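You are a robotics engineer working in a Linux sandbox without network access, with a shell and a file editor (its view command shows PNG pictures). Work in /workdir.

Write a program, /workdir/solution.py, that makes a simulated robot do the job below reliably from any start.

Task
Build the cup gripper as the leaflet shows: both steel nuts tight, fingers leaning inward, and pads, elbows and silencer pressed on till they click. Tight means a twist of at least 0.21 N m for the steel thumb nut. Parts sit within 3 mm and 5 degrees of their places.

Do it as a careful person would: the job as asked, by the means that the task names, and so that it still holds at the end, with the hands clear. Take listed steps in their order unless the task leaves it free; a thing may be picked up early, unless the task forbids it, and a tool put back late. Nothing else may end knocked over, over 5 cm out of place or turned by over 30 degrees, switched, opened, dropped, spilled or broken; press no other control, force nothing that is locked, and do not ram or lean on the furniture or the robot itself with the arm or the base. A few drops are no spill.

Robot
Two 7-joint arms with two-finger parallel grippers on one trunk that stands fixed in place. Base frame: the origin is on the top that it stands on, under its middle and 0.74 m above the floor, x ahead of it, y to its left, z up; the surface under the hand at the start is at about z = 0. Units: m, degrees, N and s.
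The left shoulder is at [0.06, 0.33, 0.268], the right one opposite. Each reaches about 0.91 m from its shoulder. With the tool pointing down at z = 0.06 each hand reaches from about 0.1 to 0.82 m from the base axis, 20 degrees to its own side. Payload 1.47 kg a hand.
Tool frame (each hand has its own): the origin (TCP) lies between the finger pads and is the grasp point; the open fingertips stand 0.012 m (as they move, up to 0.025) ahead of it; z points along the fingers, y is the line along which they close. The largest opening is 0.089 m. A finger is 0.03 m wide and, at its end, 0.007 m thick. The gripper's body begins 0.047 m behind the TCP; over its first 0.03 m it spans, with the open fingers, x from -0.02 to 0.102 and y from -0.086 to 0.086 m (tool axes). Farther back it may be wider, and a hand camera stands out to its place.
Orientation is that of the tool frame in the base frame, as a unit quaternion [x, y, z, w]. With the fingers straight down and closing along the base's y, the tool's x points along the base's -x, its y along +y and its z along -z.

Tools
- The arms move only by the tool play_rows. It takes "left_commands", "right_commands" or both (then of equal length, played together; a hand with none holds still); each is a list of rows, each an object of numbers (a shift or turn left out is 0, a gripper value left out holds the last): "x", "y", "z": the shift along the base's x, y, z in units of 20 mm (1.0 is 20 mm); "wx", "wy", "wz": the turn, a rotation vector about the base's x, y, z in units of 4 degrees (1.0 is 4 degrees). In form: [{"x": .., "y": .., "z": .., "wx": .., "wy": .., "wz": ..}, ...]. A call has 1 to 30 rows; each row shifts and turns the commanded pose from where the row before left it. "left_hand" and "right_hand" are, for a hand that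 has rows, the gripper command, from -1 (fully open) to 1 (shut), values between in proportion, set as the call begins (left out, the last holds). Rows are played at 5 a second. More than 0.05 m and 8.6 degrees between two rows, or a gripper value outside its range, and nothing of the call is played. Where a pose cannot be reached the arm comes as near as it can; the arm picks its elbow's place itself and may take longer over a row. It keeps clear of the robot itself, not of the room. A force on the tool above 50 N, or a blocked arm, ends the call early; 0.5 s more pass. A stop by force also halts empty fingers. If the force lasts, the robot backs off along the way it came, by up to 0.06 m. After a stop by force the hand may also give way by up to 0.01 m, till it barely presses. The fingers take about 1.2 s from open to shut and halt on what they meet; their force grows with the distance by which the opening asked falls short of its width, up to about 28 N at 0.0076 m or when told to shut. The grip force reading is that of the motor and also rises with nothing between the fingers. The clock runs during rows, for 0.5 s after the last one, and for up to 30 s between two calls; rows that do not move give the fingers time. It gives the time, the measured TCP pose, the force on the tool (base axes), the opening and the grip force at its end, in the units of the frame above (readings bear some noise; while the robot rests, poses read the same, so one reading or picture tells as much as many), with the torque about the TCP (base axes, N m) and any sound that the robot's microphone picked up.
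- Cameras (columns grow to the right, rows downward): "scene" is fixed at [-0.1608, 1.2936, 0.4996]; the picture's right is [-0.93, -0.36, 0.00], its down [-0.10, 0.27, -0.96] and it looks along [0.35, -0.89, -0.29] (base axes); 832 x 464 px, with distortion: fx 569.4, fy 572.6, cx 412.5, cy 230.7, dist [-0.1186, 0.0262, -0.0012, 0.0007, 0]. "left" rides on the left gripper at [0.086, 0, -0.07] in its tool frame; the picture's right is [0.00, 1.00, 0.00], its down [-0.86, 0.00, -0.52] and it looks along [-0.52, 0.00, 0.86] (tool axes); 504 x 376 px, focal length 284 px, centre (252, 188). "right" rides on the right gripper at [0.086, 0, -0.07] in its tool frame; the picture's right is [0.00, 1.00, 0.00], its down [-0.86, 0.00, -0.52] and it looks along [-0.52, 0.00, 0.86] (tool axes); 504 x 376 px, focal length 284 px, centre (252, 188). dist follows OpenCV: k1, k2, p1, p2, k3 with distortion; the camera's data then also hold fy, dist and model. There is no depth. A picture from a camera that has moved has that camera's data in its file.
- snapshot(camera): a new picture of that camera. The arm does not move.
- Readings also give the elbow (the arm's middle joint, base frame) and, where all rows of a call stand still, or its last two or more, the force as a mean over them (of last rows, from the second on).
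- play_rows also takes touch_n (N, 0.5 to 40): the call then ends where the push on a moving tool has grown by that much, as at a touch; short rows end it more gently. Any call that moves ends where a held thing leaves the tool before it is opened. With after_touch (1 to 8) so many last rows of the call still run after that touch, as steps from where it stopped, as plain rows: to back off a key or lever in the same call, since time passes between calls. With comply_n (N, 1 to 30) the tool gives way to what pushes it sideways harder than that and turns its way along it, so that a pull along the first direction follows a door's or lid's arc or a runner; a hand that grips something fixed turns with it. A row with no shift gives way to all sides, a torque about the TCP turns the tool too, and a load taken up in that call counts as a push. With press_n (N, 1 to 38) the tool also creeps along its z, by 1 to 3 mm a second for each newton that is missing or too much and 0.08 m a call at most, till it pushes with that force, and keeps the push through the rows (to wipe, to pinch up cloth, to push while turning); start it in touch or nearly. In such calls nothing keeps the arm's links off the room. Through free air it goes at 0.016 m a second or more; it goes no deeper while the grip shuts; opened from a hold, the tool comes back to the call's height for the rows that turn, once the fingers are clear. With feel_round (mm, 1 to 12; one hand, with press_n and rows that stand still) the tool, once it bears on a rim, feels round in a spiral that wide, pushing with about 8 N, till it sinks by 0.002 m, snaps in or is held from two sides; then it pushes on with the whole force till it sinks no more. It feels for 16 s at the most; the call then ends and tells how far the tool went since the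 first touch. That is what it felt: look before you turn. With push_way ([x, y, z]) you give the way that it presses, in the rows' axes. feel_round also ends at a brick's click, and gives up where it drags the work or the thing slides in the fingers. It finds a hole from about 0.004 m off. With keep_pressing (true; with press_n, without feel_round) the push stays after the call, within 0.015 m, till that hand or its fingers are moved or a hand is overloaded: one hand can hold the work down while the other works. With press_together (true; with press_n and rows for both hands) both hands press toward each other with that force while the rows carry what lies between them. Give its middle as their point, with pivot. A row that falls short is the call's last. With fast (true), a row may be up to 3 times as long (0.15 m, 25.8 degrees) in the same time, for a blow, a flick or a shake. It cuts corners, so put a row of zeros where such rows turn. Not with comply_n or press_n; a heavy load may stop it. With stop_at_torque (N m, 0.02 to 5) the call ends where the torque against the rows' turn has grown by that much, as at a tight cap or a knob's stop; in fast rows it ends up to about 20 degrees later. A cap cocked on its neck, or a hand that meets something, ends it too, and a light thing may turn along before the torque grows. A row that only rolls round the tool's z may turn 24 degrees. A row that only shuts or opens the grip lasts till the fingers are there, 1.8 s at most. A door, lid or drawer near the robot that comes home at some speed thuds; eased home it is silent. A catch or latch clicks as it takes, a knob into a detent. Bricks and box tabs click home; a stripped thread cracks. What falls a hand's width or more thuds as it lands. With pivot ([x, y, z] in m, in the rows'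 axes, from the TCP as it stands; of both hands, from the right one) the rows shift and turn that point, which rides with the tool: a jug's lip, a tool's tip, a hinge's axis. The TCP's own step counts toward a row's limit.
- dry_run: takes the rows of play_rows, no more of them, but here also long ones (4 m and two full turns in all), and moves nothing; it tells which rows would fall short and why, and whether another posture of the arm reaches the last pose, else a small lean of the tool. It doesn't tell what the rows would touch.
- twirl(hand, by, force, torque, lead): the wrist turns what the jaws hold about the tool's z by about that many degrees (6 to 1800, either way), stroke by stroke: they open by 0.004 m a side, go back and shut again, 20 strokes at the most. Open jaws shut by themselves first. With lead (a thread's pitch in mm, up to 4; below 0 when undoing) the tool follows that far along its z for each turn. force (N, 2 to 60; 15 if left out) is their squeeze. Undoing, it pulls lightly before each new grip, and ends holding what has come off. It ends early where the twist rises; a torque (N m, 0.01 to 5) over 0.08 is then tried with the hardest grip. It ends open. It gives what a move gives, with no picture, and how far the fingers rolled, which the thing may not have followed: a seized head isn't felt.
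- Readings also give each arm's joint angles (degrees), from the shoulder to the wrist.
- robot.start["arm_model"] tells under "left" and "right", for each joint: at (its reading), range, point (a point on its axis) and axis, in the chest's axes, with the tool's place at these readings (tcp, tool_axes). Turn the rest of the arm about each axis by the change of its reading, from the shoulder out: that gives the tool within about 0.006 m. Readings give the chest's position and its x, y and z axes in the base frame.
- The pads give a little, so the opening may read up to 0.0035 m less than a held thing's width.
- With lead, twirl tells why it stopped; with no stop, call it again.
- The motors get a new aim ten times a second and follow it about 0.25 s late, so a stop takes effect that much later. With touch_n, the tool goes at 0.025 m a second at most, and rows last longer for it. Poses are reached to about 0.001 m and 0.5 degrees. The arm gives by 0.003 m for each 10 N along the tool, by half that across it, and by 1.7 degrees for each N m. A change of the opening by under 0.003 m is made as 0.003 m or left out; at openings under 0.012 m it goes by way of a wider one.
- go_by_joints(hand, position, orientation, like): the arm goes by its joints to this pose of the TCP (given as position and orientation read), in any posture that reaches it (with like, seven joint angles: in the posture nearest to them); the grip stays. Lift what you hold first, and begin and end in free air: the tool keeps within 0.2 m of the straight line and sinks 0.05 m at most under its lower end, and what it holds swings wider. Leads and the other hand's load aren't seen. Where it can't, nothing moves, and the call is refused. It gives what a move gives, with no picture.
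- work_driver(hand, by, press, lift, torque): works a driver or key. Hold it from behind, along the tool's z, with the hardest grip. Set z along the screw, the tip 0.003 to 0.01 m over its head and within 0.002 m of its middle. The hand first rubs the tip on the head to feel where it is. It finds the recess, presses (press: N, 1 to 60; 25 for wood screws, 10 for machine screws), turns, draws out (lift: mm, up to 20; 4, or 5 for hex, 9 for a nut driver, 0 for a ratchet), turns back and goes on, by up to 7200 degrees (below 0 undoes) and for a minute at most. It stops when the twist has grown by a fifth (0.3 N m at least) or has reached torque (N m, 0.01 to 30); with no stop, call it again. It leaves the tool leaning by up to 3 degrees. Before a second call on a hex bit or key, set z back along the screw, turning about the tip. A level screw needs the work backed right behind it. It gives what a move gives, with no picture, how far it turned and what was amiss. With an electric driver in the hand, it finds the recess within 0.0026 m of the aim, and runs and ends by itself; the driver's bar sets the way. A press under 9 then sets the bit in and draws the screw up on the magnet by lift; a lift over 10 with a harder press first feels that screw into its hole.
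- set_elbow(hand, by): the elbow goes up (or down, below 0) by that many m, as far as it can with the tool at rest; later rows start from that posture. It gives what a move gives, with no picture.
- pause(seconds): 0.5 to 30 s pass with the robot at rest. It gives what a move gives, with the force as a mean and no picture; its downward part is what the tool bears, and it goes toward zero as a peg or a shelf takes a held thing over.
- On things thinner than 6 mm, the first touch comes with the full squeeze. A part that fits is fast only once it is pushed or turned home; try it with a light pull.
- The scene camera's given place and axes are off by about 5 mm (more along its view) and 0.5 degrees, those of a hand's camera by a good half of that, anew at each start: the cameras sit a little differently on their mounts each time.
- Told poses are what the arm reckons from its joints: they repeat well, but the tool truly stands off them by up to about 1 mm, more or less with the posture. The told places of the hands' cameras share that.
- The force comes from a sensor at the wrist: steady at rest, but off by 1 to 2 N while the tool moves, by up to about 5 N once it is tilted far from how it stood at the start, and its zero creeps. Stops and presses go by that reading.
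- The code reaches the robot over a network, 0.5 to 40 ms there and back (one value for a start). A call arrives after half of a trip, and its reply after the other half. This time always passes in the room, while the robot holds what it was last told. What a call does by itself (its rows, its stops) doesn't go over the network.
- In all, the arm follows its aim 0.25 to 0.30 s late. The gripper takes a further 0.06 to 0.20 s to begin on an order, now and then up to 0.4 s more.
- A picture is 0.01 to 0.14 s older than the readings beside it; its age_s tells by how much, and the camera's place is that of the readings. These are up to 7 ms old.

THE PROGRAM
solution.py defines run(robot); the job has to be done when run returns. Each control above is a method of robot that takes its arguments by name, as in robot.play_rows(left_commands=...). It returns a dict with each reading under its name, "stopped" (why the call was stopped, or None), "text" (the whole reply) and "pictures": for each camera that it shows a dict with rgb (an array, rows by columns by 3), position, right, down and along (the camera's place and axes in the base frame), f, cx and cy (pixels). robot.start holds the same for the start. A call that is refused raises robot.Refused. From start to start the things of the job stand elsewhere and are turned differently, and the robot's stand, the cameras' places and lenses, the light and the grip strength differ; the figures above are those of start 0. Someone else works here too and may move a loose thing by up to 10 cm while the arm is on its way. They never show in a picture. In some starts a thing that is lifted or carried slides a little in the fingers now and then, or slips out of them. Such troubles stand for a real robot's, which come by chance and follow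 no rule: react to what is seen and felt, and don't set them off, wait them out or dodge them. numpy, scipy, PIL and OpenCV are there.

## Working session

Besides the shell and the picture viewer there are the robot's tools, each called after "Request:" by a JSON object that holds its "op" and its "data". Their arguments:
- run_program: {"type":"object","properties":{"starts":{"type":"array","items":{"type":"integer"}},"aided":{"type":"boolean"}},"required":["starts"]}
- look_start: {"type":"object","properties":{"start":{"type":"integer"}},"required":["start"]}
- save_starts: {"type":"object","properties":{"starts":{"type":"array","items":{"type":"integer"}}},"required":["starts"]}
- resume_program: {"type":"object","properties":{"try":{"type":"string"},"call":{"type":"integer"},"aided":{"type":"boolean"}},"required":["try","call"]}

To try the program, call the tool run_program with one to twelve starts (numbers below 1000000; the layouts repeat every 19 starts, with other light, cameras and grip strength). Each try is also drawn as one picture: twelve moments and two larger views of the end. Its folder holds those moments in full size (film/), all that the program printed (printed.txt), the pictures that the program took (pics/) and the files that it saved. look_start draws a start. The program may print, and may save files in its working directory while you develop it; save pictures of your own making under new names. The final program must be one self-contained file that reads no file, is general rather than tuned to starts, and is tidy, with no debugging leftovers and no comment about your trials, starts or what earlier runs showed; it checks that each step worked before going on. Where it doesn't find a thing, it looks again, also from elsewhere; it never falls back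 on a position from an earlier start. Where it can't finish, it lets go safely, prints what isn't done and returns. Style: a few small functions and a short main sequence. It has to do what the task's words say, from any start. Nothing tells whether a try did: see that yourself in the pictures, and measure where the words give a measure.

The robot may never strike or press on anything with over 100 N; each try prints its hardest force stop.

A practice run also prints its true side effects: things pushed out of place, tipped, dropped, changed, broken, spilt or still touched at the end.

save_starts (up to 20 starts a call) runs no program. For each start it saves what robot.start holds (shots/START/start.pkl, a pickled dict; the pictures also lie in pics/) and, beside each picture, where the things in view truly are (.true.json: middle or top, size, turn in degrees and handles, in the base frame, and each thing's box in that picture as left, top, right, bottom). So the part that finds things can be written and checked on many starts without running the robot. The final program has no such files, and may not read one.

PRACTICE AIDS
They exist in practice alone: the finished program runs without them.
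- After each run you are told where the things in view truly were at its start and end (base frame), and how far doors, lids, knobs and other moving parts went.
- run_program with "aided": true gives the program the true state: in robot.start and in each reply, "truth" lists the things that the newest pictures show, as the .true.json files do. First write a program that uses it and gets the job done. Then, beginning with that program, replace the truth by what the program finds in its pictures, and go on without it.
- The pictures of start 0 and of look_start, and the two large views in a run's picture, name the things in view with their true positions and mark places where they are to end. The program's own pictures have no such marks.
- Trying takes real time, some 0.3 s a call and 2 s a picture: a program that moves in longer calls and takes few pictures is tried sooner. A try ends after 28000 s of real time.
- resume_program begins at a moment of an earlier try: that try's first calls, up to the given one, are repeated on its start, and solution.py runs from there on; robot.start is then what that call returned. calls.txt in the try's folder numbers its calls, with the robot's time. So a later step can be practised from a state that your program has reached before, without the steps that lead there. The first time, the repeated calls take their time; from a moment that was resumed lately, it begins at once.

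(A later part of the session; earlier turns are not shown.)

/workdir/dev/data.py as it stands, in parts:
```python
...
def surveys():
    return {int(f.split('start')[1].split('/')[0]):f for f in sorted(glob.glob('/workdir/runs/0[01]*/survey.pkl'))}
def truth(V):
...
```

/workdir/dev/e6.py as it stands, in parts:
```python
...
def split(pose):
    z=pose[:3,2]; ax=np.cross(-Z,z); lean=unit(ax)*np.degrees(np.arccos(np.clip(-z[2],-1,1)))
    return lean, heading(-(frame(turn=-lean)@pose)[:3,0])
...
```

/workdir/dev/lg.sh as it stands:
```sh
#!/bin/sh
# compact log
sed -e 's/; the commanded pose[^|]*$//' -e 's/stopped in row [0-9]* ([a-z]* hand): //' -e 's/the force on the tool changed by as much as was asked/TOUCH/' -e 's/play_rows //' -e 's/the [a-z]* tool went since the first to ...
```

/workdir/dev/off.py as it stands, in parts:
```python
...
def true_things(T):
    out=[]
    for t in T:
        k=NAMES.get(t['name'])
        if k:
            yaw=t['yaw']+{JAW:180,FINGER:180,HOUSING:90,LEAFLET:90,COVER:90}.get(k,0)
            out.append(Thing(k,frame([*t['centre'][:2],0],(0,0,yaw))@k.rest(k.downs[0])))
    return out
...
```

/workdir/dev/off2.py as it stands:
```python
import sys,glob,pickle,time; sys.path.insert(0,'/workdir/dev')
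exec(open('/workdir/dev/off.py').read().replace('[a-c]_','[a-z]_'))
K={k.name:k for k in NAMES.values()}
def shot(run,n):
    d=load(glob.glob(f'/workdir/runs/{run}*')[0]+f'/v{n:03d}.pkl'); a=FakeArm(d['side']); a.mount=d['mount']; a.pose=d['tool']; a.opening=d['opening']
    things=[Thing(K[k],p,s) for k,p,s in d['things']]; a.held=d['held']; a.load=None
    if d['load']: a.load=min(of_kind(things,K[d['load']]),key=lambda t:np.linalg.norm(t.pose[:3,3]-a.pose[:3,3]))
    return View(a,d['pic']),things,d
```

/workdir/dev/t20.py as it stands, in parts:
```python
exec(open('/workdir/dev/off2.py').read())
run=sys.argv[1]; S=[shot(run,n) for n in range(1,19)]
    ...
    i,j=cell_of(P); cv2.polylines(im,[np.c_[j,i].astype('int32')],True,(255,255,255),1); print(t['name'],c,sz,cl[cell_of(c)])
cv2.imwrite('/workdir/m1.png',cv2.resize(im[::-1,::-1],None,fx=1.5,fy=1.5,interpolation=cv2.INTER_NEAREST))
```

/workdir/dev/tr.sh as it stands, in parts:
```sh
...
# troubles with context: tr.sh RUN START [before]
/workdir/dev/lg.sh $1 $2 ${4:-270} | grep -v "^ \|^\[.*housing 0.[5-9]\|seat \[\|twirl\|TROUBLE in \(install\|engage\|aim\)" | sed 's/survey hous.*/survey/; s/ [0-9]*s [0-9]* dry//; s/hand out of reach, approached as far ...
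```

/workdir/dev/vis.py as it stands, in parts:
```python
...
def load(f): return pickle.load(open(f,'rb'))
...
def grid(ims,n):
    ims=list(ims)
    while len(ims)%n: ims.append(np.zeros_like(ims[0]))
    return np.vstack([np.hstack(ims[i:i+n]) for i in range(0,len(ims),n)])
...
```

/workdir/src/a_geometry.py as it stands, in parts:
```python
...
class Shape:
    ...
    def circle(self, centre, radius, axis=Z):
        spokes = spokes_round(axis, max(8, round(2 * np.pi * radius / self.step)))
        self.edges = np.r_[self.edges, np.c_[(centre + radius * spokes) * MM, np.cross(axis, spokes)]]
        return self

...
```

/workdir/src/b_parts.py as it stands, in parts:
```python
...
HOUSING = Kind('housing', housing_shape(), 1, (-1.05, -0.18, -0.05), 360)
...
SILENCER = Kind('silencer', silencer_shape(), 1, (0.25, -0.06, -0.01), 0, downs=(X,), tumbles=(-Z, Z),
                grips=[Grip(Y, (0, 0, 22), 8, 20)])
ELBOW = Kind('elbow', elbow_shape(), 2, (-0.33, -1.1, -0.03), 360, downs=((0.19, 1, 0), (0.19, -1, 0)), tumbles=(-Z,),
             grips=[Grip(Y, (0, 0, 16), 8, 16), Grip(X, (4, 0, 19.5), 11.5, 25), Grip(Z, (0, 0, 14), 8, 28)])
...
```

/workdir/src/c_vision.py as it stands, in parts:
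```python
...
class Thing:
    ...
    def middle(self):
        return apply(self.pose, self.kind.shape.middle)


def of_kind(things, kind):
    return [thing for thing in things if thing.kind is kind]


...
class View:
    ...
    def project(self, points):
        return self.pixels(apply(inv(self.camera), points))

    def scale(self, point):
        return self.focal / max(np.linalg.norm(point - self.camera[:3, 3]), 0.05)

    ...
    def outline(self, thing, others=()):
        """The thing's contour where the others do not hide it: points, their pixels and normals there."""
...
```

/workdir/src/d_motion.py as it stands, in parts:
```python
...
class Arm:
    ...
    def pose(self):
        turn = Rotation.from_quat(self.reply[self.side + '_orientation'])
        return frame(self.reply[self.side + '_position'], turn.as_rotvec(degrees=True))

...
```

```bash
cd /workdir && dev/lg.sh 018 35 420 | grep -v "{} pos.*| hardest press\|housing 0\.[4-9]\|twirl\|seat \[" | grep -n -i -B4 -A3 "block\|lean\|press of" | head -70; head -5 runs/018_start35/calls.txt; ls runs/018_start35/film
```

```text
88-[ 942.5 c397] survey hous(237,34 0.57) leaf(566,35 0.87) pad(337,-280 0.38) pad(555,-300 0.38) elbo(153,159 0.40) elbo(300,287 0.40) sile(367,196 0.57) fing(341,-59 0.44) fing(253,-308 0.50)
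89-[ 942.5 c399] move silencer [367. 195.5 9.7] left stage [376. 86. 0.] up=True w20 pitch -35 skew 0 cost 4.3 pick [339.2 -25.2 30.8 -65.5 31.8 14.5] place [386.7 -35.2 28.1 -54.8 -44.9 -31.7] 3s 2 dry
90-[ 960.4 c404] v62 confirm silencer True 0.77 [-0. 0.1 -0.1] [-0. -0. 0.9]
91-[ 968.8 c411] picked True opening 19.6
92:[ 972.9 c412] {} pos [374.8 145.3 77.1] F [0.8, 0.8, 0.0] open 0.0196 | the left forearm leant on something, up to 37 N / hardest press of base, trunk or arm so far: 36 N / stops so far: 1 / the arm was blocked (forearm on something outside)
93:[ 972.9 c412] TROUBLE in set_down the arm was blocked (forearm on something outside)
94:[ 980.0 c415] {'touch_n': 4} pos [367.5 185.5 50.7] F [0.6, 0.4, 0.1] open 0.0196 | hardest press of base, trunk or arm so far: 36 N / stops so far: 1
95:[ 981.4 c416] {'touch_n': 4} pos [367.2 185.7 39.4] F [0.8, 0.1, 0.3] open 0.0196 | hardest press of base, trunk or arm so far: 36 N / stops so far: 1
96:[ 982.3 c417] {'touch_n': 2} pos [367.2 185.7 37.4] F [0.8, 0.2, 0.3] open 0.0196 | hardest press of base, trunk or arm so far: 36 N / stops so far: 1
97:[ 983.2 c418] {'touch_n': 2} pos [367. 185.8 35. ] F [0.2, 0.2, 0.1] open 0.0196 | hardest press of base, trunk or arm so far: 36 N / stops so far: 1
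98:[ 984.1 c419] {'touch_n': 2} pos [367.1 186. 33.1] F [0.7, 0.2, 0.1] open 0.0196 | hardest press of base, trunk or arm so far: 36 N / stops so far: 1
99:[ 985.2 c420] {'touch_n': 2} pos [367. 185.6 31. ] F [0.3, 0.1, 0.6] open 0.0196 | hardest press of base, trunk or arm so far: 36 N / stops so far: 1 / TOUCH
100-[ 985.2 c420] release [-0.2 -0.1 -0.2]
101-[1075.5 c470] survey hous(237,35 0.54) leaf(566,35 0.87) pad(336,-279 0.43) pad(555,-299 0.36) elbo(153,159 0.38) elbo(300,287 0.40) sile(367,196 0.54) fing(341,-59 0.50) fing(252,-308 0.48)
102-[1075.5 c472] move silencer [366.7 195.6 9.6] left stage [376. 86. 0.] up=True w20 pitch -35 skew 0 cost 4.3 pick [339. -25.2 30.7 -64.8 31.7 14.9] place [386.7 -35.2 28.1 -54.8 -44.9 -31.7] 3s 2 dry
103-[1093.5 c477] v81 confirm silencer True 0.74 [-0. 0.7 -0. ] [0. 0. 0.6]
104:[1096.1 c479] {'touch_n': 5} pos [366.7 186.7 50.2] F [0.9, 0.0, 0.3] open 0.0336 | hardest press of base, trunk or arm so far: 36 N / stops so far: 1
105:[1097.4 c480] {'touch_n': 5} pos [367.3 185.5 37.8] F [0.6, 0.1, 0.0] open 0.0336 | hardest press of base, trunk or arm so far: 36 N / stops so far: 1
106:[1098.5 c481] {'touch_n': 5} pos [367.3 186.4 31.7] F [0.6, 0.3, 0.0] open 0.0336 | hardest press of base, trunk or arm so far: 36 N / stops so far: 1
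107-[1101.7 c484] picked True opening 19.6
108:[1106.1 c485] {} pos [376.7 139.3 77.5] F [0.2, 0.8, -0.3] open 0.0196 | the left forearm leant on something, up to 47 N / hardest press of base, trunk or arm so far: 46 N / stops so far: 2 / the arm was blocked (forearm on something outside)
109:[1106.1 c485] TROUBLE in set_down the arm was blocked (forearm on something outside)
110:[1113.6 c488] {'touch_n': 4} pos [367. 186.3 51.5] F [0.7, -0.1, 0.2] open 0.0196 | hardest press of base, trunk or arm so far: 46 N / stops so far: 2
111:[1115.0 c489] {'touch_n': 4} pos [366.9 186.7 40.2] F [0.2, 0.1, -0.3] open 0.0196 | hardest press of base, trunk or arm so far: 46 N / stops so far: 2
112:[1115.9 c490] {'touch_n': 2} pos [367.1 185.8 37.8] F [0.5, -0.1, -0.4] open 0.0196 | hardest press of base, trunk or arm so far: 46 N / stops so far: 2
113:[1116.8 c491] {'touch_n': 2} pos [366.9 187. 35.8] F [0.2, -0.2, 0.0] open 0.0196 | hardest press of base, trunk or arm so far: 46 N / stops so far: 2
114:[1117.7 c492] {'touch_n': 2} pos [367. 185.7 33.6] F [0.3, 0.1, -0.2] open 0.0196 | hardest press of base, trunk or arm so far: 46 N / stops so far: 2
115:[1118.6 c493] {'touch_n': 2} pos [367. 186.8 31.9] F [0.4, 0.1, -0.1] open 0.0196 | hardest press of base, trunk or arm so far: 46 N / stops so far: 2
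116:[1119.6 c494] {'touch_n': 2} pos [367.3 186.7 31.3] F [0.3, 0.0, 0.3] open 0.0196 | hardest press of base, trunk or arm so far: 46 N / stops so far: 2 / TOUCH
117-[1119.6 c494] release [ 0.3 0.3 -0.5]
118-[1208.9 c544] survey hous(238,35 0.51) leaf(566,35 0.87) pad(337,-280 0.42) pad(555,-299 0.38) elbo(153,159 0.35) elbo(300,287 0.43) sile(367,196 0.60) fing(341,-59 0.51) fing(253,-308 0.48)
119-[1208.9 c546] move silencer [367.3 196.2 9.6] left stage [376. 86. 0.] up=True w20 pitch -35 skew 0 cost 4.3 pick [339.4 -25.1 30.7 -64.6 31.6 15. ] place [386.7 -35.2 28.1 -54.8 -44.9 -31.7] 3s 2 dry
120-[1227.0 c551] v100 confirm silencer True 0.73 [-0. 0.5 0.1] [-0. -0. 0.4]
121:[1229.6 c553] {'touch_n': 5} pos [367.6 186.5 50.6] F [0.6, 0.3, 0.1] open 0.0339 | hardest press of base, trunk or arm so far: 46 N / stops so far: 2
122:[1230.9 c554] {'touch_n': 5} pos [367.7 186.5 38.8] F [0.9, 0.5, 0.0] open 0.0339 | hardest press of base, trunk or arm so far: 46 N / stops so far: 2
123:[1232.2 c555] {'touch_n': 5} pos [367.5 186.8 30.7] F [0.5, 0.4, 0.2] open 0.0339 | hardest press of base, trunk or arm so far: 46 N / stops so far: 2
124-[1235.3 c558] picked True opening 19.6
125:[1241.0 c559] {} pos [375.9 114.1 74.8] F [0.5, 0.7, -0.2] open 0.0196 | the left forearm leant on something, up to 26 N / hardest press of base, trunk or arm so far: 46 N / stops so far: 3 / the arm was blocked (forearm on something outside)
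126:[1241.0 c559] TROUBLE in set_down the arm was blocked (forearm on something outside)
127:[1249.5 c562] {'touch_n': 4} pos [367.5 187.1 50.9] F [0.6, 0.4, -0.2] open 0.0196 | hardest press of base, trunk or arm so far: 46 N / stops so far: 3
128:[1251.0 c563] {'touch_n': 4} pos [367.9 186.8 39.1] F [0.8, 0.4, 0.1] open 0.0196 | hardest press of base, trunk or arm so far: 46 N / stops so far: 3
129:[1252.0 c564] {'touch_n': 2} pos [366.4 186.3 36.3] F [0.8, 0.5, 0.0] open 0.0196 | hardest press of base, trunk or arm so far: 46 N / stops so far: 3
130:[1252.9 c565] {'touch_n': 2} pos [367.8 186.8 34.7] F [0.8, 0.8, -0.4] open 0.0196 | hardest press of base, trunk or arm so far: 46 N / stops so far: 3
131:[1253.8 c566] {'touch_n': 2} pos [367.9 187.1 32.3] F [1.4, 0.3, 0.0] open 0.0196 | hardest press of base, trunk or arm so far: 46 N / stops so far: 3
132:[1254.7 c567] {'touch_n': 2} pos [366.6 186.9 31.3] F [0.9, 0.3, 0.0] open 0.0196 | hardest press of base, trunk or arm so far: 46 N / stops so far: 3
133:[1255.6 c568] {'touch_n': 2} pos [366.8 186.8 31. ] F [0.6, 0.3, 0.7] open 0.0196 | hardest press of base, trunk or arm so far: 46 N / stops so far: 3 / TOUCH
134-[1255.6 c568] release [-0.5 -0. 0.3]
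135-[1346.1 c618] survey hous(237,34 0.55) leaf(566,35 0.87) pad(337,-280 0.42) pad(555,-300 0.39) elbo(153,159 0.39) elbo(300,287 0.34) sile(366,196 0.52) fing(341,-59 0.46) fing(253,-308 0.53)
136-[1346.1 c620] move silencer [366.5 195.5 9.6] left stage [ 446. -270. 0.] up=True w20 pitch -35 skew 0 cost 4.6 pick [338.9 -25.3 30.7 -64.8 31.7 14.9] place [692.4 -57.2 28.1 -2.8 -2.7 -54.9] 3s 2 dry
137-[1364.1 c625] v119 confirm silencer True 0.70 [0.2 0.3 0. ] [-0. -0. 0.6]
138:[1366.7 c627] {'touch_n': 5} pos [366.2 185.6 50.2] F [0.4, 0.5, 0.2] open 0.0339 | hardest press of base, trunk or arm so far: 46 N / stops so far: 3
139:[1368.0 c628] {'touch_n': 5} pos [367.1 186.3 39.4] F [0.6, 0.7, -0.1] open 0.0339 | hardest press of base, trunk or arm so far: 46 N / stops so far: 3
140:[1369.3 c629] {'touch_n': 5} pos [366.5 185.8 30.1] F [0.7, 0.5, -0.1] open 0.0339 | hardest press of base, trunk or arm so far: 46 N / stops so far: 3
141-[1372.4 c632] picked True opening 19.6
142:[1379.7 c634] {'touch_n': 4} pos [ 436.2 -251.9 48.2] F [0.5, 0.6, -0.8] open 0.0196 | hardest press of base, trunk or arm so far: 46 N / stops so far: 3
143:[1381.2 c635] {'touch_n': 4} pos [ 435.4 -252.1 35.6] F [0.5, 1.1, -0.8] open 0.0196 | hardest press of base, trunk or arm so far: 46 N / stops so far: 3
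144:[1382.1 c636] {'touch_n': 2} pos [ 436.3 -252.1 34.5] F [0.6, 0.7, -0.9] open 0.0196 | hardest press of base, trunk or arm so far: 46 N / stops so far: 3
145:[1383.0 c637] {'touch_n': 2} pos [ 435.4 -252.1 30.9] F [0.8, 0.7, -0.8] open 0.0196 | hardest press of base, trunk or arm so far: 46 N / stops so far: 3
146:[1383.9 c638] {'touch_n': 2} pos [ 435.4 -252.1 31.1] F [0.7, 0.5, -0.8] open 0.0196 | hardest press of base, trunk or arm so far: 46 N / stops so far: 3
147:[1384.9 c639] {'touch_n': 2} pos [ 435.9 -253.1 28.4] F [0.6, 0.8, -0.1] open 0.0196 | hardest press of base, trunk or arm so far: 46 N / stops so far: 3 / TOUCH
148-[1384.9 c639] release [ 0.2 -0.9 0.5]
149-[1398.6 c646] move silencer [ 446. -270. 18.] right FINAL w20 pitch 0 skew 0 cost 3.0 pick [390.6 8.8 39. 6.2 0. 0. ] place [392.3 68.2 54.9 -68.1 0. -0.1] 0s 2 dry
150-[1406.5 c650] v120 confirm silencer True 0.66 [-1. -0.7 -0. ] [-0. 0. 0.]
151:[1409.2 c652] {'touch_n': 5} pos [ 445. -270.3 58.8] F [0.4, 0.4, 1.1] open 0.0339 | hardest press of base, trunk or arm so far: 46 N / stops so far: 3
152:[1410.5 c653] {'touch_n': 5} pos [ 445.3 -270.3 47.2] F [0.0, 0.2, 0.9] open 0.0339 | hardest press of base, trunk or arm so far: 46 N / stops so far: 3
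153:[1411.8 c654] {'touch_n': 5} pos [ 444.5 -270.4 39.3] F [0.5, 0.3, 0.3] open 0.0339 | hardest press of base, trunk or arm so far: 46 N / stops so far: 3
154-[1414.9 c657] picked True opening 19.9
155-[1420.5 c659] v121 load 0.49 [-0. -0. -0.] [-0. -0. -0.]
156:[1422.7 c661] {'touch_n': 4} pos [206. 34.3 77.7] F [-0.1, 0.1, 0.7] open 0.0199 | hardest press of base, trunk or arm so far: 46 N / stops so far: 3
157:[1423.8 c662] {'touch_n': 4} pos [205.7 35.3 71.8] F [0.2, 0.3, 0.6] open 0.0199 | hardest press of base, trunk or arm so far: 46 N / stops so far: 3
1 6.6 s play_rows
2 10.9 s play_rows
3 17.4 s play_rows
4 23.9 s play_rows
5 24.7 s play_rows
00_0s.png
01_45s.png
02_98s.png
03_172s.png
04_270s.png
05_426s.png
06_795s.png
07_1106s.png
08_1368s.png
09_1597s.png
10_1974s.png
11_2247s.png
```

```bash
cd /workdir && cat > solution.py <<'E'
import numpy as np, cv2
def run(robot):
    s = robot.start
    print(s['text'][:900])
    print([k for k in s])
    p = robot.snapshot(camera='scene')['pictures']['scene']
    cv2.imwrite('scene_now.png', cv2.resize(p['rgb'][:, :, ::-1], None, fx=1.5, fy=1.5))
E
echo ok
```

```text
ok
```

Request:
{"op": "resume_program", "data": {"try": "018_start35", "call": 412, "aided": true}}

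```text
start 35: the program ran to its end; ended at 973 s after 1 calls; force stops 0; side effects: cg silencer is still touched; picture: runs/020_start35/film.png
truly, at the start (base frame, m): wedge piston middle [0.187, 0.278, 0.024], turned 151.0 degrees; sliding jaw middle [0.106, 0.067, 0.021], turned -69.0 degrees; cup finger middle [0.341, -0.059, 0.038], turned -133.0 degrees; sliding jaw middle [0.103, -0.046, 0.021], turned -4.0 degrees; cup finger middle [0.253, -0.308, 0.038], turned -108.0 degrees; guide cover middle [0.392, 0.118, 0.006], turned -98.0 degrees; finger pad middle [0.337, -0.28, 0.013], turned 125.0 degrees; finger pad middle [0.555, -0.299, 0.013], turned -178.0 degrees; steel thumb nut middle [0.157, -0.208, 0.011], turned 176.0 degrees; air elbow middle [0.301, 0.287, 0.007], turned 162.0 degrees; steel thumb nut middle [0.226, -0.412, 0.011], turned 6.0 degrees; air elbow middle [0.153, 0.159, 0.007], turned 107.0 degrees; air silencer middle [0.084, 0.216, 0.01], turned 67.0 degrees; gripper leaflet middle [0.565, 0.035, 0.133], turned -90.0 degrees; cavity half middle [0.387, 0.437, 0.044], turned -90.0 degrees; cavity half middle [0.292, 0.437, 0.044], turned -90.0 degrees
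truly, at the end (base frame, m): wedge piston middle [0.256, 0.035, 0.03], turned -179.0 degrees; sliding jaw middle [0.256, -0.005, 0.045], turned -90.0 degrees; cup finger middle [0.341, -0.059, 0.038], turned -133.0 degrees; sliding jaw middle [0.256, 0.075, 0.045], turned 90.0 degrees; cup finger middle [0.253, -0.308, 0.038], turned -108.0 degrees; guide cover middle [0.256, 0.035, 0.042], turned -90.0 degrees; finger pad middle [0.337, -0.28, 0.013], turned 125.0 degrees; finger pad middle [0.555, -0.299, 0.013], turned -178.0 degrees; steel thumb nut middle [0.256, 0.135, 0.058], turned -173.0 degrees; air elbow middle [0.301, 0.287, 0.007], turned 162.0 degrees; steel thumb nut middle [0.257, -0.065, 0.058], turned -32.0 degrees; air elbow middle [0.153, 0.159, 0.007], turned 107.0 degrees; air silencer middle [0.376, 0.137, 0.055], turned 105.0 degrees; gripper housing middle [0.237, 0.035, 0.032], turned -90.0 degrees; gripper leaflet middle [0.565, 0.035, 0.133], turned -90.0 degrees; cavity half middle [0.387, 0.437, 0.044], turned -90.0 degrees
time_s: 972.9
left_position: [0.3746, 0.1451, 0.0767]
left_orientation: [-0.698, 0.708, -0.1, -0.044]
left_wrist_force: [0.8, 0.8, 0.0]
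left_moment: [-0.12, 0.11, -0.04]
left_opening: 0.0196
left_grip_force: 27.9
left_joint angles: [108.3, -84.4, -84.0, 150.5, -84.2, 75.7, -11.6]
left_elbow: [0.2012, 0.59, 0.3021]
right_position: [0.2913, -0.6055, 0.3393]
right_orientation: [0.906, -0.423, -0.002, 0.0]
right_wrist_force: [0.3, 0.1, 0.9]
right_moment: [-0.02, 0.04, 0.0]
right_opening: 0.0889
right_grip_force: 0.1
right_joint angles: [-25.5, -24.5, -19.2, 120.9, -8.0, 82.7, 8.0]
right_elbow: [-0.0159, -0.3131, 0.555]
left joints allow a turn about the tool's z of: [160.0, -190.0]
the left forearm leant on something, up to 37 N
chest position: [0.0002, -0.0, 0.2681]
chest axes: [[1.0, 0.0, 0.0], [0.0, 1.0, 0.0], [0.0, 0.0, 1.0]]
hardest press of base, trunk or arm so far: 36 N
stops so far:
['stopped', 'text', 'time_s', 'left_position', 'left_orientation', 'left_wrist_force', 'left_moment', 'left_opening', 'left_grip_force', 'left_joint angles', 'left_elbow', 'right_position', 'right_orientation', 'right_wrist_force', 'right_moment', 'right_opening', 'right_grip_force', 'right_joint angles', 'right_elbow', "left joints allow a turn about the tool's z of", 'the left forearm leant on something, up to 37 N', 'chest position', 'chest axes', 'hardest press of base, trunk or arm so far', 'stops so far', 'stopped in row 14 (left hand)', 'truth', 'pictures', 'arm_model']
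```

```bash
cd /workdir && for r in "017 22" "017 34" "018 22" "018 0"; do echo "#### $r"; dev/lg.sh $r 250 | awk '/===== right elbow/{p=1} /===== right finger/{p=0} p' | grep "move\|confirm\|load\|done\|picked\|TROUBLE" | sed 's/ [0-9]*s [0-9]* dry//' | cut -c1-210 | head -32; done
```

```text
#### 017 22
[ 829.5 c324] move elbow [162.7 226.2 7. ] left stage [382. 186. 0.] up=True w25 pitch 55 skew 0 cost 8.0 pick [141.8 -51.9 28.1 78.6 24.7 -49.1] place [358. -27.3 31. -62.6 35. 0. ]
[ 843.0 c328] v46 confirm elbow True 0.64 [ 1.2 -0.1 0. ] [ 0. 0. -1.3]
[ 845.5 c331] TROUBLE in pick_up the left arm fell short of its aim
[ 851.1 c334] TROUBLE in recover the left arm fell short of its aim
[ 851.1 c334] TROUBLE in install the left arm fell short of its aim
 if not pick_up(bench, part, move):
 arm.go(*self.ground(arm.load).route(arm, arm.pose, goal, cloud))
#### 017 34
[ 978.4 c380] move elbow [279.8 224.9 7.2] right stage [296.1 258.5 8. ] up=False w25 pitch 0 skew 0 cost 9.2 pick [592.5 68.1 26.4 37.1 -0. -0. ] place [616.3 69. 26.5 -39. -0.1 -0. ]
[ 991.3 c385] v81 confirm elbow True 0.67 [ 0.2 -0.1 -0.1] [ 0. 0. -0.5]
[1000.6 c392] picked True opening 24.5
[1016.5 c405] move elbow [286. 248. 8.] right stage [288. 251.5 0. ] up=True w25 pitch 55 skew 0 cost 3.9 pick [607.4 69.6 28.1 -39.6 27.5 -47.6] place [617.9 66.8 31. -96.8 17.5 30.3]
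[1027.1 c409] v82 confirm elbow True 0.65 [-0.5 -0. -0. ] [ 0. 0. -1.5]
[1035.9 c416] picked True opening 24.5
[1052.2 c428] move elbow [286. 248. 14.] right FINAL w16 pitch 0 skew 0 cost 3.2 pick [624.6 68.6 33. -8.6 -0. 0. ] place [371.8 58.5 49.2 -58.4 0. 0.1]
[1060.6 c432] v83 confirm elbow True 0.60 [ 0.1 0.1 -0.2] [-0. -0. -7.3]
[1069.7 c439] picked True opening 16.1
[1074.1 c441] v84 load 0.60 [-0. -0. -0.1] [-0. -0. 0.]
[1090.1 c455] done right elbow 0.38 [ 0. -0.2 -0.1]
[1090.1 c457] move elbow [370.9 17.4 7.2] right stage [429.5 -9.9 8. ] up=False w25 pitch 0 skew 0 cost 10.2 pick [463.2 48.7 26.4 -57.8 0. 0. ] place [471.9 39.7 26.5 20.3 -0. -0.1]
[1096.5 c461] v86 confirm elbow True 0.63 [-0.6 0.4 -0. ] [-0. 0. 1.3]
[1105.2 c468] picked True opening 24.5
[1120.5 c481] move elbow [426. -24. 8.] right stage [429.5 -24. 0. ] up=True w25 pitch 55 skew 24 cost 7.6 pick [463.7 38.7 28.1 45.3 54.7 -5.7] place [472.8 37.3 31. -97.3 30.3 17.5]
[1130.5 c485] v87 confirm elbow True 0.66 [0.4 0.4 0.1] [-0. 0. -0.4]
[1139.5 c492] picked True opening 25.5
[1158.8 c504] move elbow [426. -26. 14.] right FINAL w16 pitch 0 skew 0 cost 3.0 pick [479.7 39.6 33. -9.6 -0. 0. ] place [456.7 64.8 49.4 -64.8 -0. 0.1]
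[1167.0 c508] v88 confirm elbow True 0.61 [-8.1 -5.1 -0.2] [ 0. 0. -6.7]
[1167.0 c508] picked False opening 30.4
[1167.0 c510] move elbow [417.7 -30.7 13.8] right FINAL w16 pitch 0 skew 0 cost 3.0 pick [470.2 39.8 32.8 -16.5 -0. 0. ] place [456.7 64.8 49.4 -64.8 -0. 0.1]
[1170.4 c514] v89 confirm elbow True 0.59 [ 0.3 0.5 -0.2] [-0. 0. -0.]
[1179.5 c521] picked True opening 16.1
[1182.8 c523] v90 load 0.70 [-0. -0. -0.8] [ 0. -0. -0.]
[1199.1 c537] done left elbow 0.57 [-0. 0.1 -0.2]
#### 018 22
[1054.5 c501] move elbow [155.2 112.3 6.8] right stage [ 374. -138. 8.] up=False w28 pitch 20 skew 0 cost 14.4 pick [453.5 78.4 29.9 74.7 19.3 -5.3] place [379.2 32.9 29.9 -32.9 -5. -7.8]
[1068.4 c506] v83 confirm elbow True 0.43 [ 0.5 -0.2 -0.1] [-0. -0. -1.9]
[1077.0 c513] picked True opening 28.5
[1112.1 c529] move elbow [ 370. -124. 8.] left stage [386. 136. 0.] up=True w25 pitch 55 skew 0 cost 5.8 pick [535.8 -54.6 28.1 -35.4 -31.8 -44.9] place [386.7 -33.6 31. -56.4 29.1 19.4]
[1123.5 c534] v84 confirm elbow True 0.45 [-2. 0.5 -0.1] [ 0. -0. 1.5]
[1132.4 c541] picked True opening 24.0
[1148.1 c553] move elbow [382. 136. 14.] left FINAL w16 pitch 0 skew 0 cost 3.0 pick [379.4 -30.8 33. 30.8 0. 0. ] place [372.8 -67. 48.8 67.2 0.3 -0.1]
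[1156.1 c557] v85 confirm elbow True 0.50 [-0.6 -1.1 -0.1] [-0. 0. -3.6]
[1165.0 c564] picked True opening 16.0
[1169.2 c566] v86 load 0.45 [ 0. -0. -1.2] [-0. -0. 0.]
[1179.3 c575] done True right elbow 0.37 [-0.1 0.3 -0.4] yaw -0.2
[1192.5 c581] move elbow [163.3 226.2 6.8] left stage [353.5 226. 0. ] up=True w25 pitch 55 skew 0 cost 13.1 pick [141.7 -51.6 28.1 76.7 53.5 -12.6] place [324.8 -22.4 31. -37.5 21.3 27.7]
[1204.3 c586] v88 confirm elbow True 0.67 [ 0.1 0.3 -0. ] [-0. 0. 0.5]
[1205.3 c587] TROUBLE in pick_up the left arm fell short of its aim
[1297.8 c642] move elbow [162.9 226.2 6.7] left stage [451.5 188.1 8. ] up=False w25 pitch -35 skew -12 cost 17.1 pick [146.4 -46. 30.5 59.8 -30.2 17.6] place [417.9 -22.1 31.1 82.1 -34.7 4.7]
[1317.2 c647] v107 confirm elbow True 0.45 [-1.5 -0.4 -0.2] [-0. 0. 0.9]
[1326.1 c654] picked True opening 24.3
[1342.9 c667] move elbow [448. 174. 8.] left stage [451.5 172. 0. ] up=True w25 pitch 55 skew 0 cost 6.6 pick [416.1 -24.2 28.1 84.2 54.7 -5.5] place [415.8 -24.6 31. -95.4 34.8 -3.3]
[1351.9 c671] v108 confirm elbow True 0.60 [0.6 2.3 0.1] [0. 0. 1.7]
[1360.8 c678] picked True opening 24.3
[1378.1 c690] move elbow [448. 174. 14.] left FINAL w16 pitch 0 skew 0 cost 3.1 pick [422.1 -22. 33. -8. 0. 0. ] place [286.7 -59.3 48.9 59.7 -0.1 -0. ]
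[1386.1 c694] v109 confirm elbow True 0.49 [-0.4 0.3 -0.1] [0. 0. 0.5]
[1395.0 c701] picked True opening 15.7
[1399.0 c703] v110 load 0.40 [-0. -0. -0.4] [ 0. -0. 0.]
[1412.8 c715] done True left elbow 0.40 [ 0. 0.4 -0.2] yaw -1.8
#### 018 0
[ 891.2 c336] move elbow [482.6 407.8 6.9] left stage [440. 406. 0.] up=True w25 pitch 55 skew 12 cost 10.7 pick [417.9 12.1 28.1 -42.9 -37.4 -40.3] place [380.1 8.4 31. -98.3 34.6 -5.1]
[ 897.8 c340] v62 confirm elbow True 0.66 [-0.2 -0.8 -0.1] [ 0. 0. -2.2]
[ 906.5 c347] picked True opening 25.2
[ 923.0 c359] move elbow [436. 406. 14.] left FINAL w16 pitch 0 skew 0 cost 3.1 pick [387.5 11.3 33. -11.3 0. 0. ] place [275.3 -44.6 49.2 44.7 0.4 -0.5]
[ 930.9 c363] v63 confirm elbow True 0.43 [-4.1 -0.8 -0.2] [ 0. 0. -5.2]
[ 939.6 c370] picked True opening 15.9
[ 945.0 c372] v64 load 0.33 [-0. -0. -0.2] [-0. -0. 0.]
[ 960.0 c385] done True right elbow 0.49 [-0.4 0.2 -0.8] yaw -2.7
[ 969.8 c389] move elbow [193.8 233.3 7.1] right stage [140.5 89.9 8. ] up=False w28 pitch 20 skew 0 cost 16.8 pick [579.7 76.3 29.9 100.8 19.6 3.8] place [439.5 78. 29.7 72. 29.2 -9.5]
[ 982.5 c394] v66 confirm elbow True 0.49 [ 0.2 -0.6 -0.1] [ 0. -0. -0.2]
[ 991.4 c401] picked True opening 28.1
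[1006.4 c413] move elbow [144. 104. 8.] right stage [140.5 89.9 8. ] up=False w25 pitch 0 skew 0 cost 18.1 pick [447.3 78.8 26.4 -18.8 0. 0. ] place [447.3 78.8 26.4 -18.8 0. 0. ]
[1017.4 c417] v67 confirm elbow True 0.38 [-1.2 2.8 0. ] [-0. -0. -0.2]
[1026.0 c424] picked True opening 24.1
[1039.0 c437] move elbow [144. 104. 8.] right stage [140.5 89.9 8. ] up=False w25 pitch 0 skew 0 cost 24.1 pick [447.3 78.8 26.4 -18.8 0. 0. ] place [447.3 78.8 26.4 -18.8 0. 0. ]
[1046.0 c441] v68 confirm elbow True 0.46 [-0.5 0.2 0. ] [-0. -0. -1.]
[1054.5 c448] picked True opening 24.4
[1067.4 c461] move elbow [144. 104. 8.] right stage [140.5 89.9 8. ] up=False w25 pitch 0 skew 0 cost 30.1 pick [447.3 78.8 26.4 -18.8 0. 0. ] place [447.3 78.8 26.4 -18.8 0. 0. ]
[1074.1 c465] v69 confirm elbow True 0.37 [0.2 0.8 0. ] [-0. -0. -1.5]
[1082.8 c472] picked True opening 24.4
[1095.8 c485] move elbow [144. 104. 8.] right stage [140.5 89.9 8. ] up=False w25 pitch 0 skew 0 cost 36.1 pick [447.3 78.8 26.4 -18.8 0. 0. ] place [447.3 78.8 26.4 -18.8 0. 0. ]
[1102.6 c489] v70 confirm elbow True 0.41 [-0.4 -0.3 -0. ] [-0. -0. -0.6]
[1111.3 c496] picked True opening 24.1
[1124.2 c509] move elbow [144. 104. 8.] right stage [140.5 89.9 8. ] up=False w25 pitch 0 skew 0 cost 42.1 pick [447.3 78.8 26.4 -18.8 0. 0. ] place [447.3 78.8 26.4 -18.8 0. 0. ]
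[1130.9 c513] v71 confirm elbow True 0.36 [-1.4 0.1 -0. ] [-0. -0. -2.2]
[1139.8 c520] picked True opening 24.4
[1152.0 c532] move elbow [144. 104. 8.] right stage [140.5 89.9 8. ] up=False w25 pitch 0 skew 0 cost 48.1 pick [447.3 78.8 26.4 -18.8 0. 0. ] place [447.3 78.8 26.4 -18.8 0. 0. ]
[1158.8 c536] v72 confirm elbow True 0.47 [-0.1 0.1 -0. ] [-0. -0. -0.7]
[1167.8 c543] picked True opening 24.4
[1180.9 c556] move elbow [144. 104. 8.] right stage [140.5 89.9 8. ] up=False w25 pitch 0 skew 0 cost 54.1 pick [447.3 78.8 26.4 -18.8 0. 0. ] place [447.3 78.8 26.4 -18.8 0. 0. ]
[1187.6 c560] v73 confirm elbow True 0.41 [-0.3 0.1 0. ] [-0. -0. -1.1]
[1196.4 c567] picked True opening 24.1
```

```bash
cd /workdir && cat > dev/crop2.py <<'E'
import sys,cv2,numpy as np,glob,pickle
exec(open('/workdir/dev/off2.py').read())
from vis import grid
# usage: crop2.py kind RUN:n ...   zoomed crops round the nearest thing of that kind, with outlines
ims=[]
for a in sys.argv[2:]:
    run,n=a.split(':'); v,things,d=shot(run,int(n))
    t=min(of_kind(things,K[sys.argv[1]]),key=lambda t:np.linalg.norm(t.middle-v.tool[:3,3]))
    c=v.project(t.middle); h=int(v.scale(t.middle)*t.kind.shape.radius*1.5); k=360/(2*h)
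    M=np.array([[k,0,180-k*c[0]],[0,k,180-k*c[1]]])
    im=cv2.warpAffine(d['pic']['rgb'][:,:,::-1],M,(360,360),flags=cv2.INTER_CUBIC); im=(255*(im/255)**0.7).astype('uint8')
    for p in v.outline(t,things)[1]: cv2.circle(im,tuple(int(q) for q in (M@[*p,1])*16),16,(0,0,255),-1,cv2.LINE_AA,4)
    cv2.putText(im,a,(5,20),0,0.5,(255,0,0),1); ims.append(im)
cv2.imwrite('/workdir/m1.png',grid(ims,4))
E
python dev/crop2.py elbow 017_start34:83 017_start34:84 017_start34:85 017_start34:89 017_start34:90 017_start34:91 018_start22:85 018_start22:86 018_start22:87 018_start22:109 018_start22:110 018_start22:111
```

```text
(no output)
```

View /workdir/m1.png

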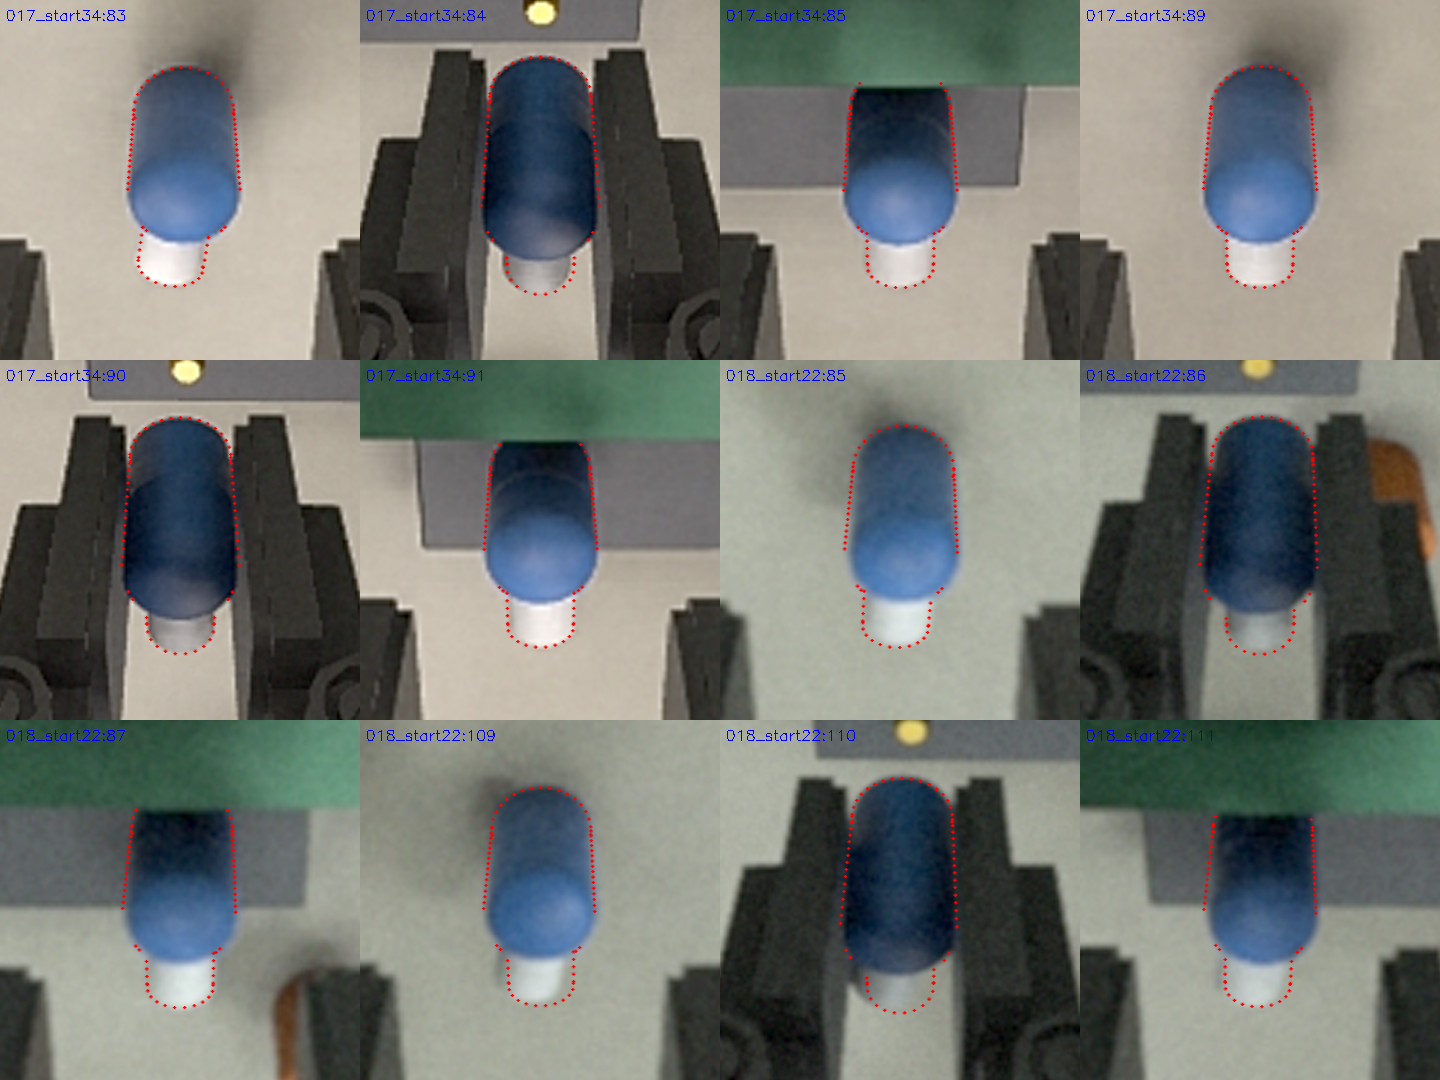

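```bash
cd /workdir && python dev/crop2.py elbow 017_start34:81 017_start34:82 017_start34:86 017_start34:87 018_start22:83 018_start22:84 018_start22:107 018_start22:108 018_start0:62 018_start0:63 018_start0:66 018_start0:67
```

```text
(no output)
```

View /workdir/m1.png

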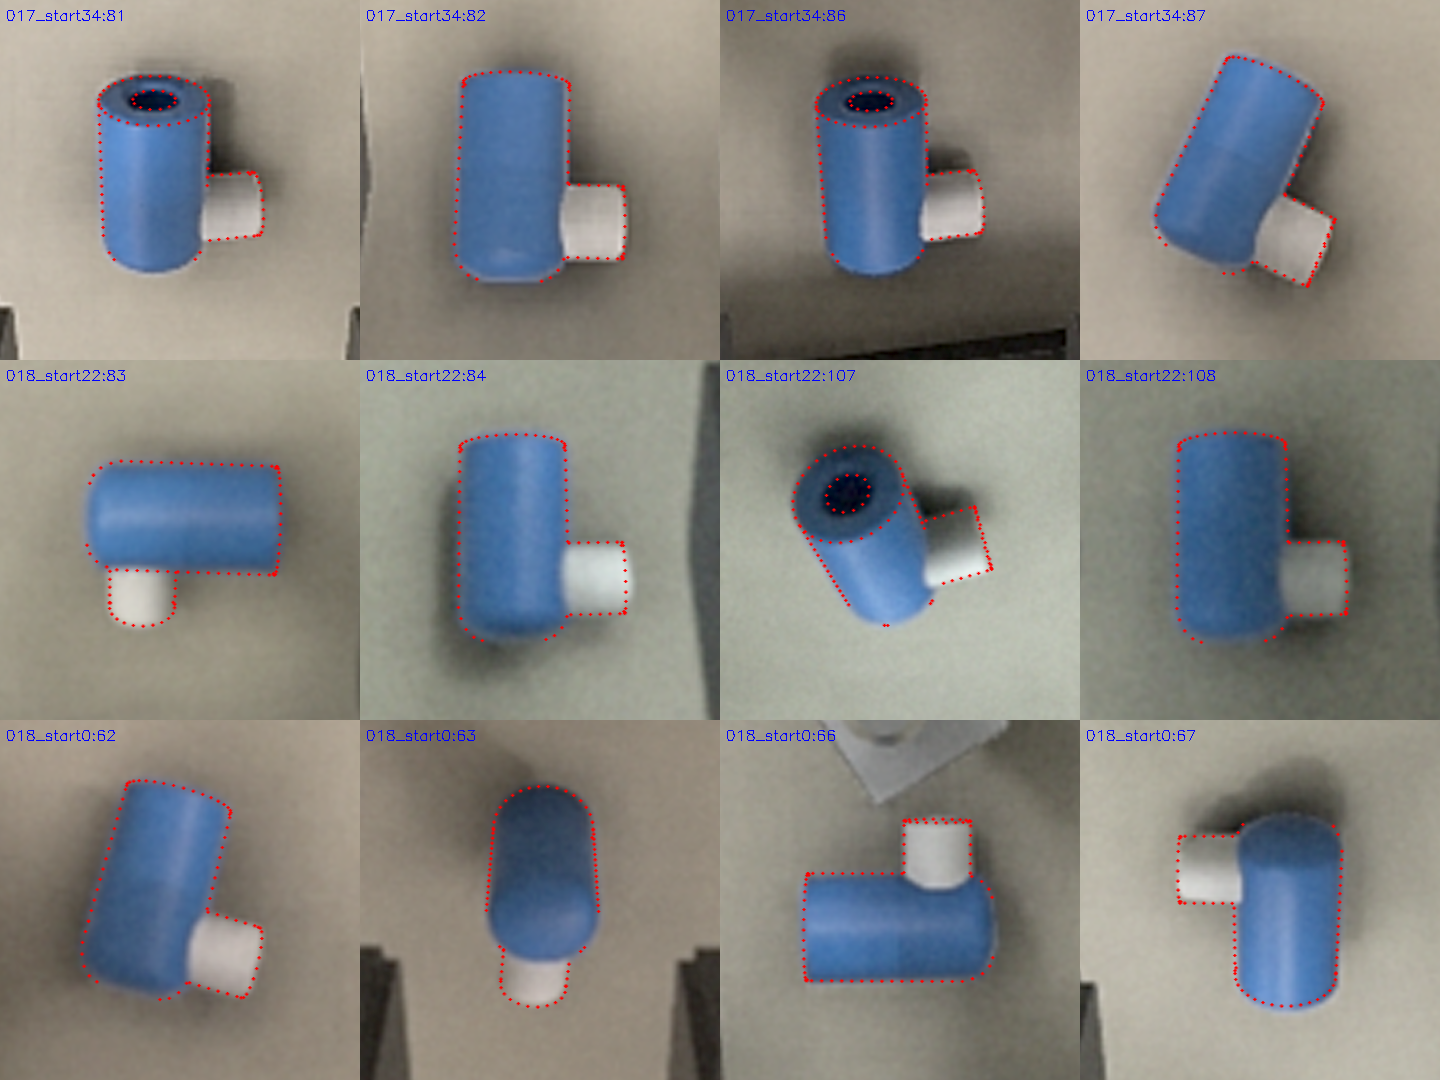

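```bash
cd /workdir && cat dev/off.py dev/data.py dev/ed.py; python - <<'E'
exec(open('/workdir/dev/off2.py').read())
for s,f in sorted(surveys().items(), key=lambda kv: kv[0]%19):
    th=true_things(truth(load(f))); h=of_kind(th,HOUSING)[0]
    print(s%19,s,(h.pose[:2,3]*1000).round(), [ (t.kind.name[:3],*(t.middle[:2]*1000).round().astype(int).tolist()) for t in th if t.kind in (ELBOW,SILENCER)])
E
```

```text
import sys,glob,pickle,time; sys.path.insert(0,'/workdir/dev')
exec(''.join(open(f).read() for f in sorted(glob.glob('/workdir/src/[a-c]_*.py'))))
from data import surveys,truth
from vis import grid,load
NOM=np.eye(4); NOM[:3,:3]=Rotation.from_matrix(np.c_[[0,1,0],[-0.8551,0,-0.5184],[-0.5184,0,0.8551]]).as_matrix(); NOM[:3,3]=[0.086,0,-0.07]
class FakeArm:
    def __init__(s,side): s.side=side; s.mount=NOM.copy()
NAMES={'wedge piston':PISTON,'sliding jaw':JAW,'cup finger':FINGER,'guide cover':COVER,'finger pad':PAD,'steel thumb nut':NUT,'air elbow':ELBOW,'air silencer':SILENCER,'gripper housing':HOUSING,'gripper leaflet':LEAFLET}
def true_things(T):
    out=[]
    for t in T:
        k=NAMES.get(t['name'])
        if k:
            yaw=t['yaw']+{JAW:180,FINGER:180,HOUSING:90,LEAFLET:90,COVER:90}.get(k,0)
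            out.append(Thing(k,frame([*t['centre'][:2],0],(0,0,yaw))@k.rest(k.downs[0])))
    return out
def get(s):
    V=load(surveys()[s]); arms={k:FakeArm(k) for k in ('left','right')}; views=[]
    for v in V:
        a=arms[v['side']]; a.pose=v['tool']; a.opening=v['opening']; views.append(View(a,v['pic']))
    aim_at_fingers(views[:9]); aim_at_fingers(views[9:])
    return views,true_things(truth(V))
def draw(v,things,k=2,box=None):
    a=cv2.resize(v.rgb[:,:,::-1],None,fx=k,fy=k,interpolation=cv2.INTER_CUBIC); a=(255*a.clip(0,1)**0.7).astype('uint8')
    for t in things:
        for p in v.outline(t)[1]:
            if abs(p).max()<2000: cv2.circle(a,tuple(int(q) for q in ((p+0.5)*k-0.5)*16),12,(0,0,255),-1,cv2.LINE_AA,4)
    return a
np.set_printoptions(precision=2,suppress=True,linewidth=200)
import glob,pickle,numpy as np
def surveys():
    return {int(f.split('start')[1].split('/')[0]):f for f in sorted(glob.glob('/workdir/runs/0[01]*/survey.pkl'))}
def truth(V):
    T={}
    for v in V:
        for t in v['truth']: T[(t['name'],*t['centre'])]=t
    T=list(T.values())
    if not any(t['name']=='gripper housing' for t in T):
        c=[t['centre'] for t in T if t['name']=='cavity half' and t['yaw']==-90]; c=min(c)
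        x=c[0] if c[0] in (0.292,0.342) else c[0]-0.095
        T.append(dict(name='gripper housing',centre=[x-0.054,round((c[1]-0.401-0.035)/0.05)*0.05+0.035,0.032],yaw=-90.,size=None))
    return T
if __name__=='__main__':
    for s,f in surveys().items():
        T=truth(pickle.load(open(f,'rb'))); print(s,sum(t['name'] in('wedge piston','sliding jaw','cup finger','guide cover','finger pad','steel thumb nut','air elbow','air silencer') for t in T),[(t['name'][8:],t['centre'],t['yaw'],t['size']) for t in T if t['name'].startswith('gripper')])
    print({t['name']:(t['size'],t['tilt']) for t in T if 'tilt' in t})
def sub(f, a, b):
    f='/workdir/'+f; s=open(f).read(); assert s.count(a)==1,(f,a,s.count(a)); open(f,'w').write(s.replace(a,b))
def cut(f, a, b, new):
    f='/workdir/'+f; s=open(f).read(); i=s.index(a); j=s.index(b,i) if b else len(s); open(f,'w').write(s[:i]+new+s[j:])
0 0 [307. 185.] [('elb', 194, 233), ('elb', 483, 407), ('sil', 308, 433)]
1 20 [307. 135.] [('elb', 295, 288), ('elb', 418, 307), ('sil', 366, 335)]
2 2 [ 307. -315.] [('elb', 117, -195), ('elb', 456, -85), ('sil', 183, -132)]
3 22 [257.  35.] [('elb', 163, 226), ('elb', 155, 113), ('sil', 390, 258)]
4 23 [307. 185.] [('elb', 362, 272), ('elb', 481, 378), ('sil', 179, 334)]
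5 24 [307.  85.] [('elb', 226, 331), ('elb', 270, 257), ('sil', 307, 345)]
6 25 [257.  85.] [('elb', 296, 269), ('elb', 229, 230), ('sil', 91, 181)]
7 26 [ 307. -115.] [('elb', 406, 94), ('elb', 193, -14), ('sil', 132, 189)]
8 27 [257. 135.] [('elb', 355, 292), ('elb', 442, 275), ('sil', 343, 368)]
9 28 [257.  35.] [('elb', 202, -168), ('elb', 147, -11), ('sil', 323, 303)]
10 29 [257. -15.] [('elb', 252, 146), ('elb', 184, 190), ('sil', 108, 16)]
11 30 [257.  35.] [('elb', 240, 234), ('elb', 448, 311), ('sil', 316, 227)]
12 31 [307. -15.] [('elb', 133, 17), ('elb', 412, 22), ('sil', 125, 161)]
13 32 [257. -15.] [('elb', 76, 52), ('elb', 250, 206), ('sil', 204, 262)]
14 33 [ 307. -115.] [('elb', 331, 96), ('elb', 174, 62), ('sil', 142, 173)]
15 34 [307.  35.] [('elb', 280, 225), ('elb', 371, 17), ('sil', 362, 197)]
16 35 [257.  35.] [('elb', 301, 287), ('elb', 153, 159), ('sil', 84, 216)]
17 36 [307. -15.] [('elb', 168, 112), ('sil', 400, 249), ('elb', 104, 44)]
18 37 [307.  35.] [('elb', 165, 111), ('sil', 410, 158), ('elb', 128, 56)]
```

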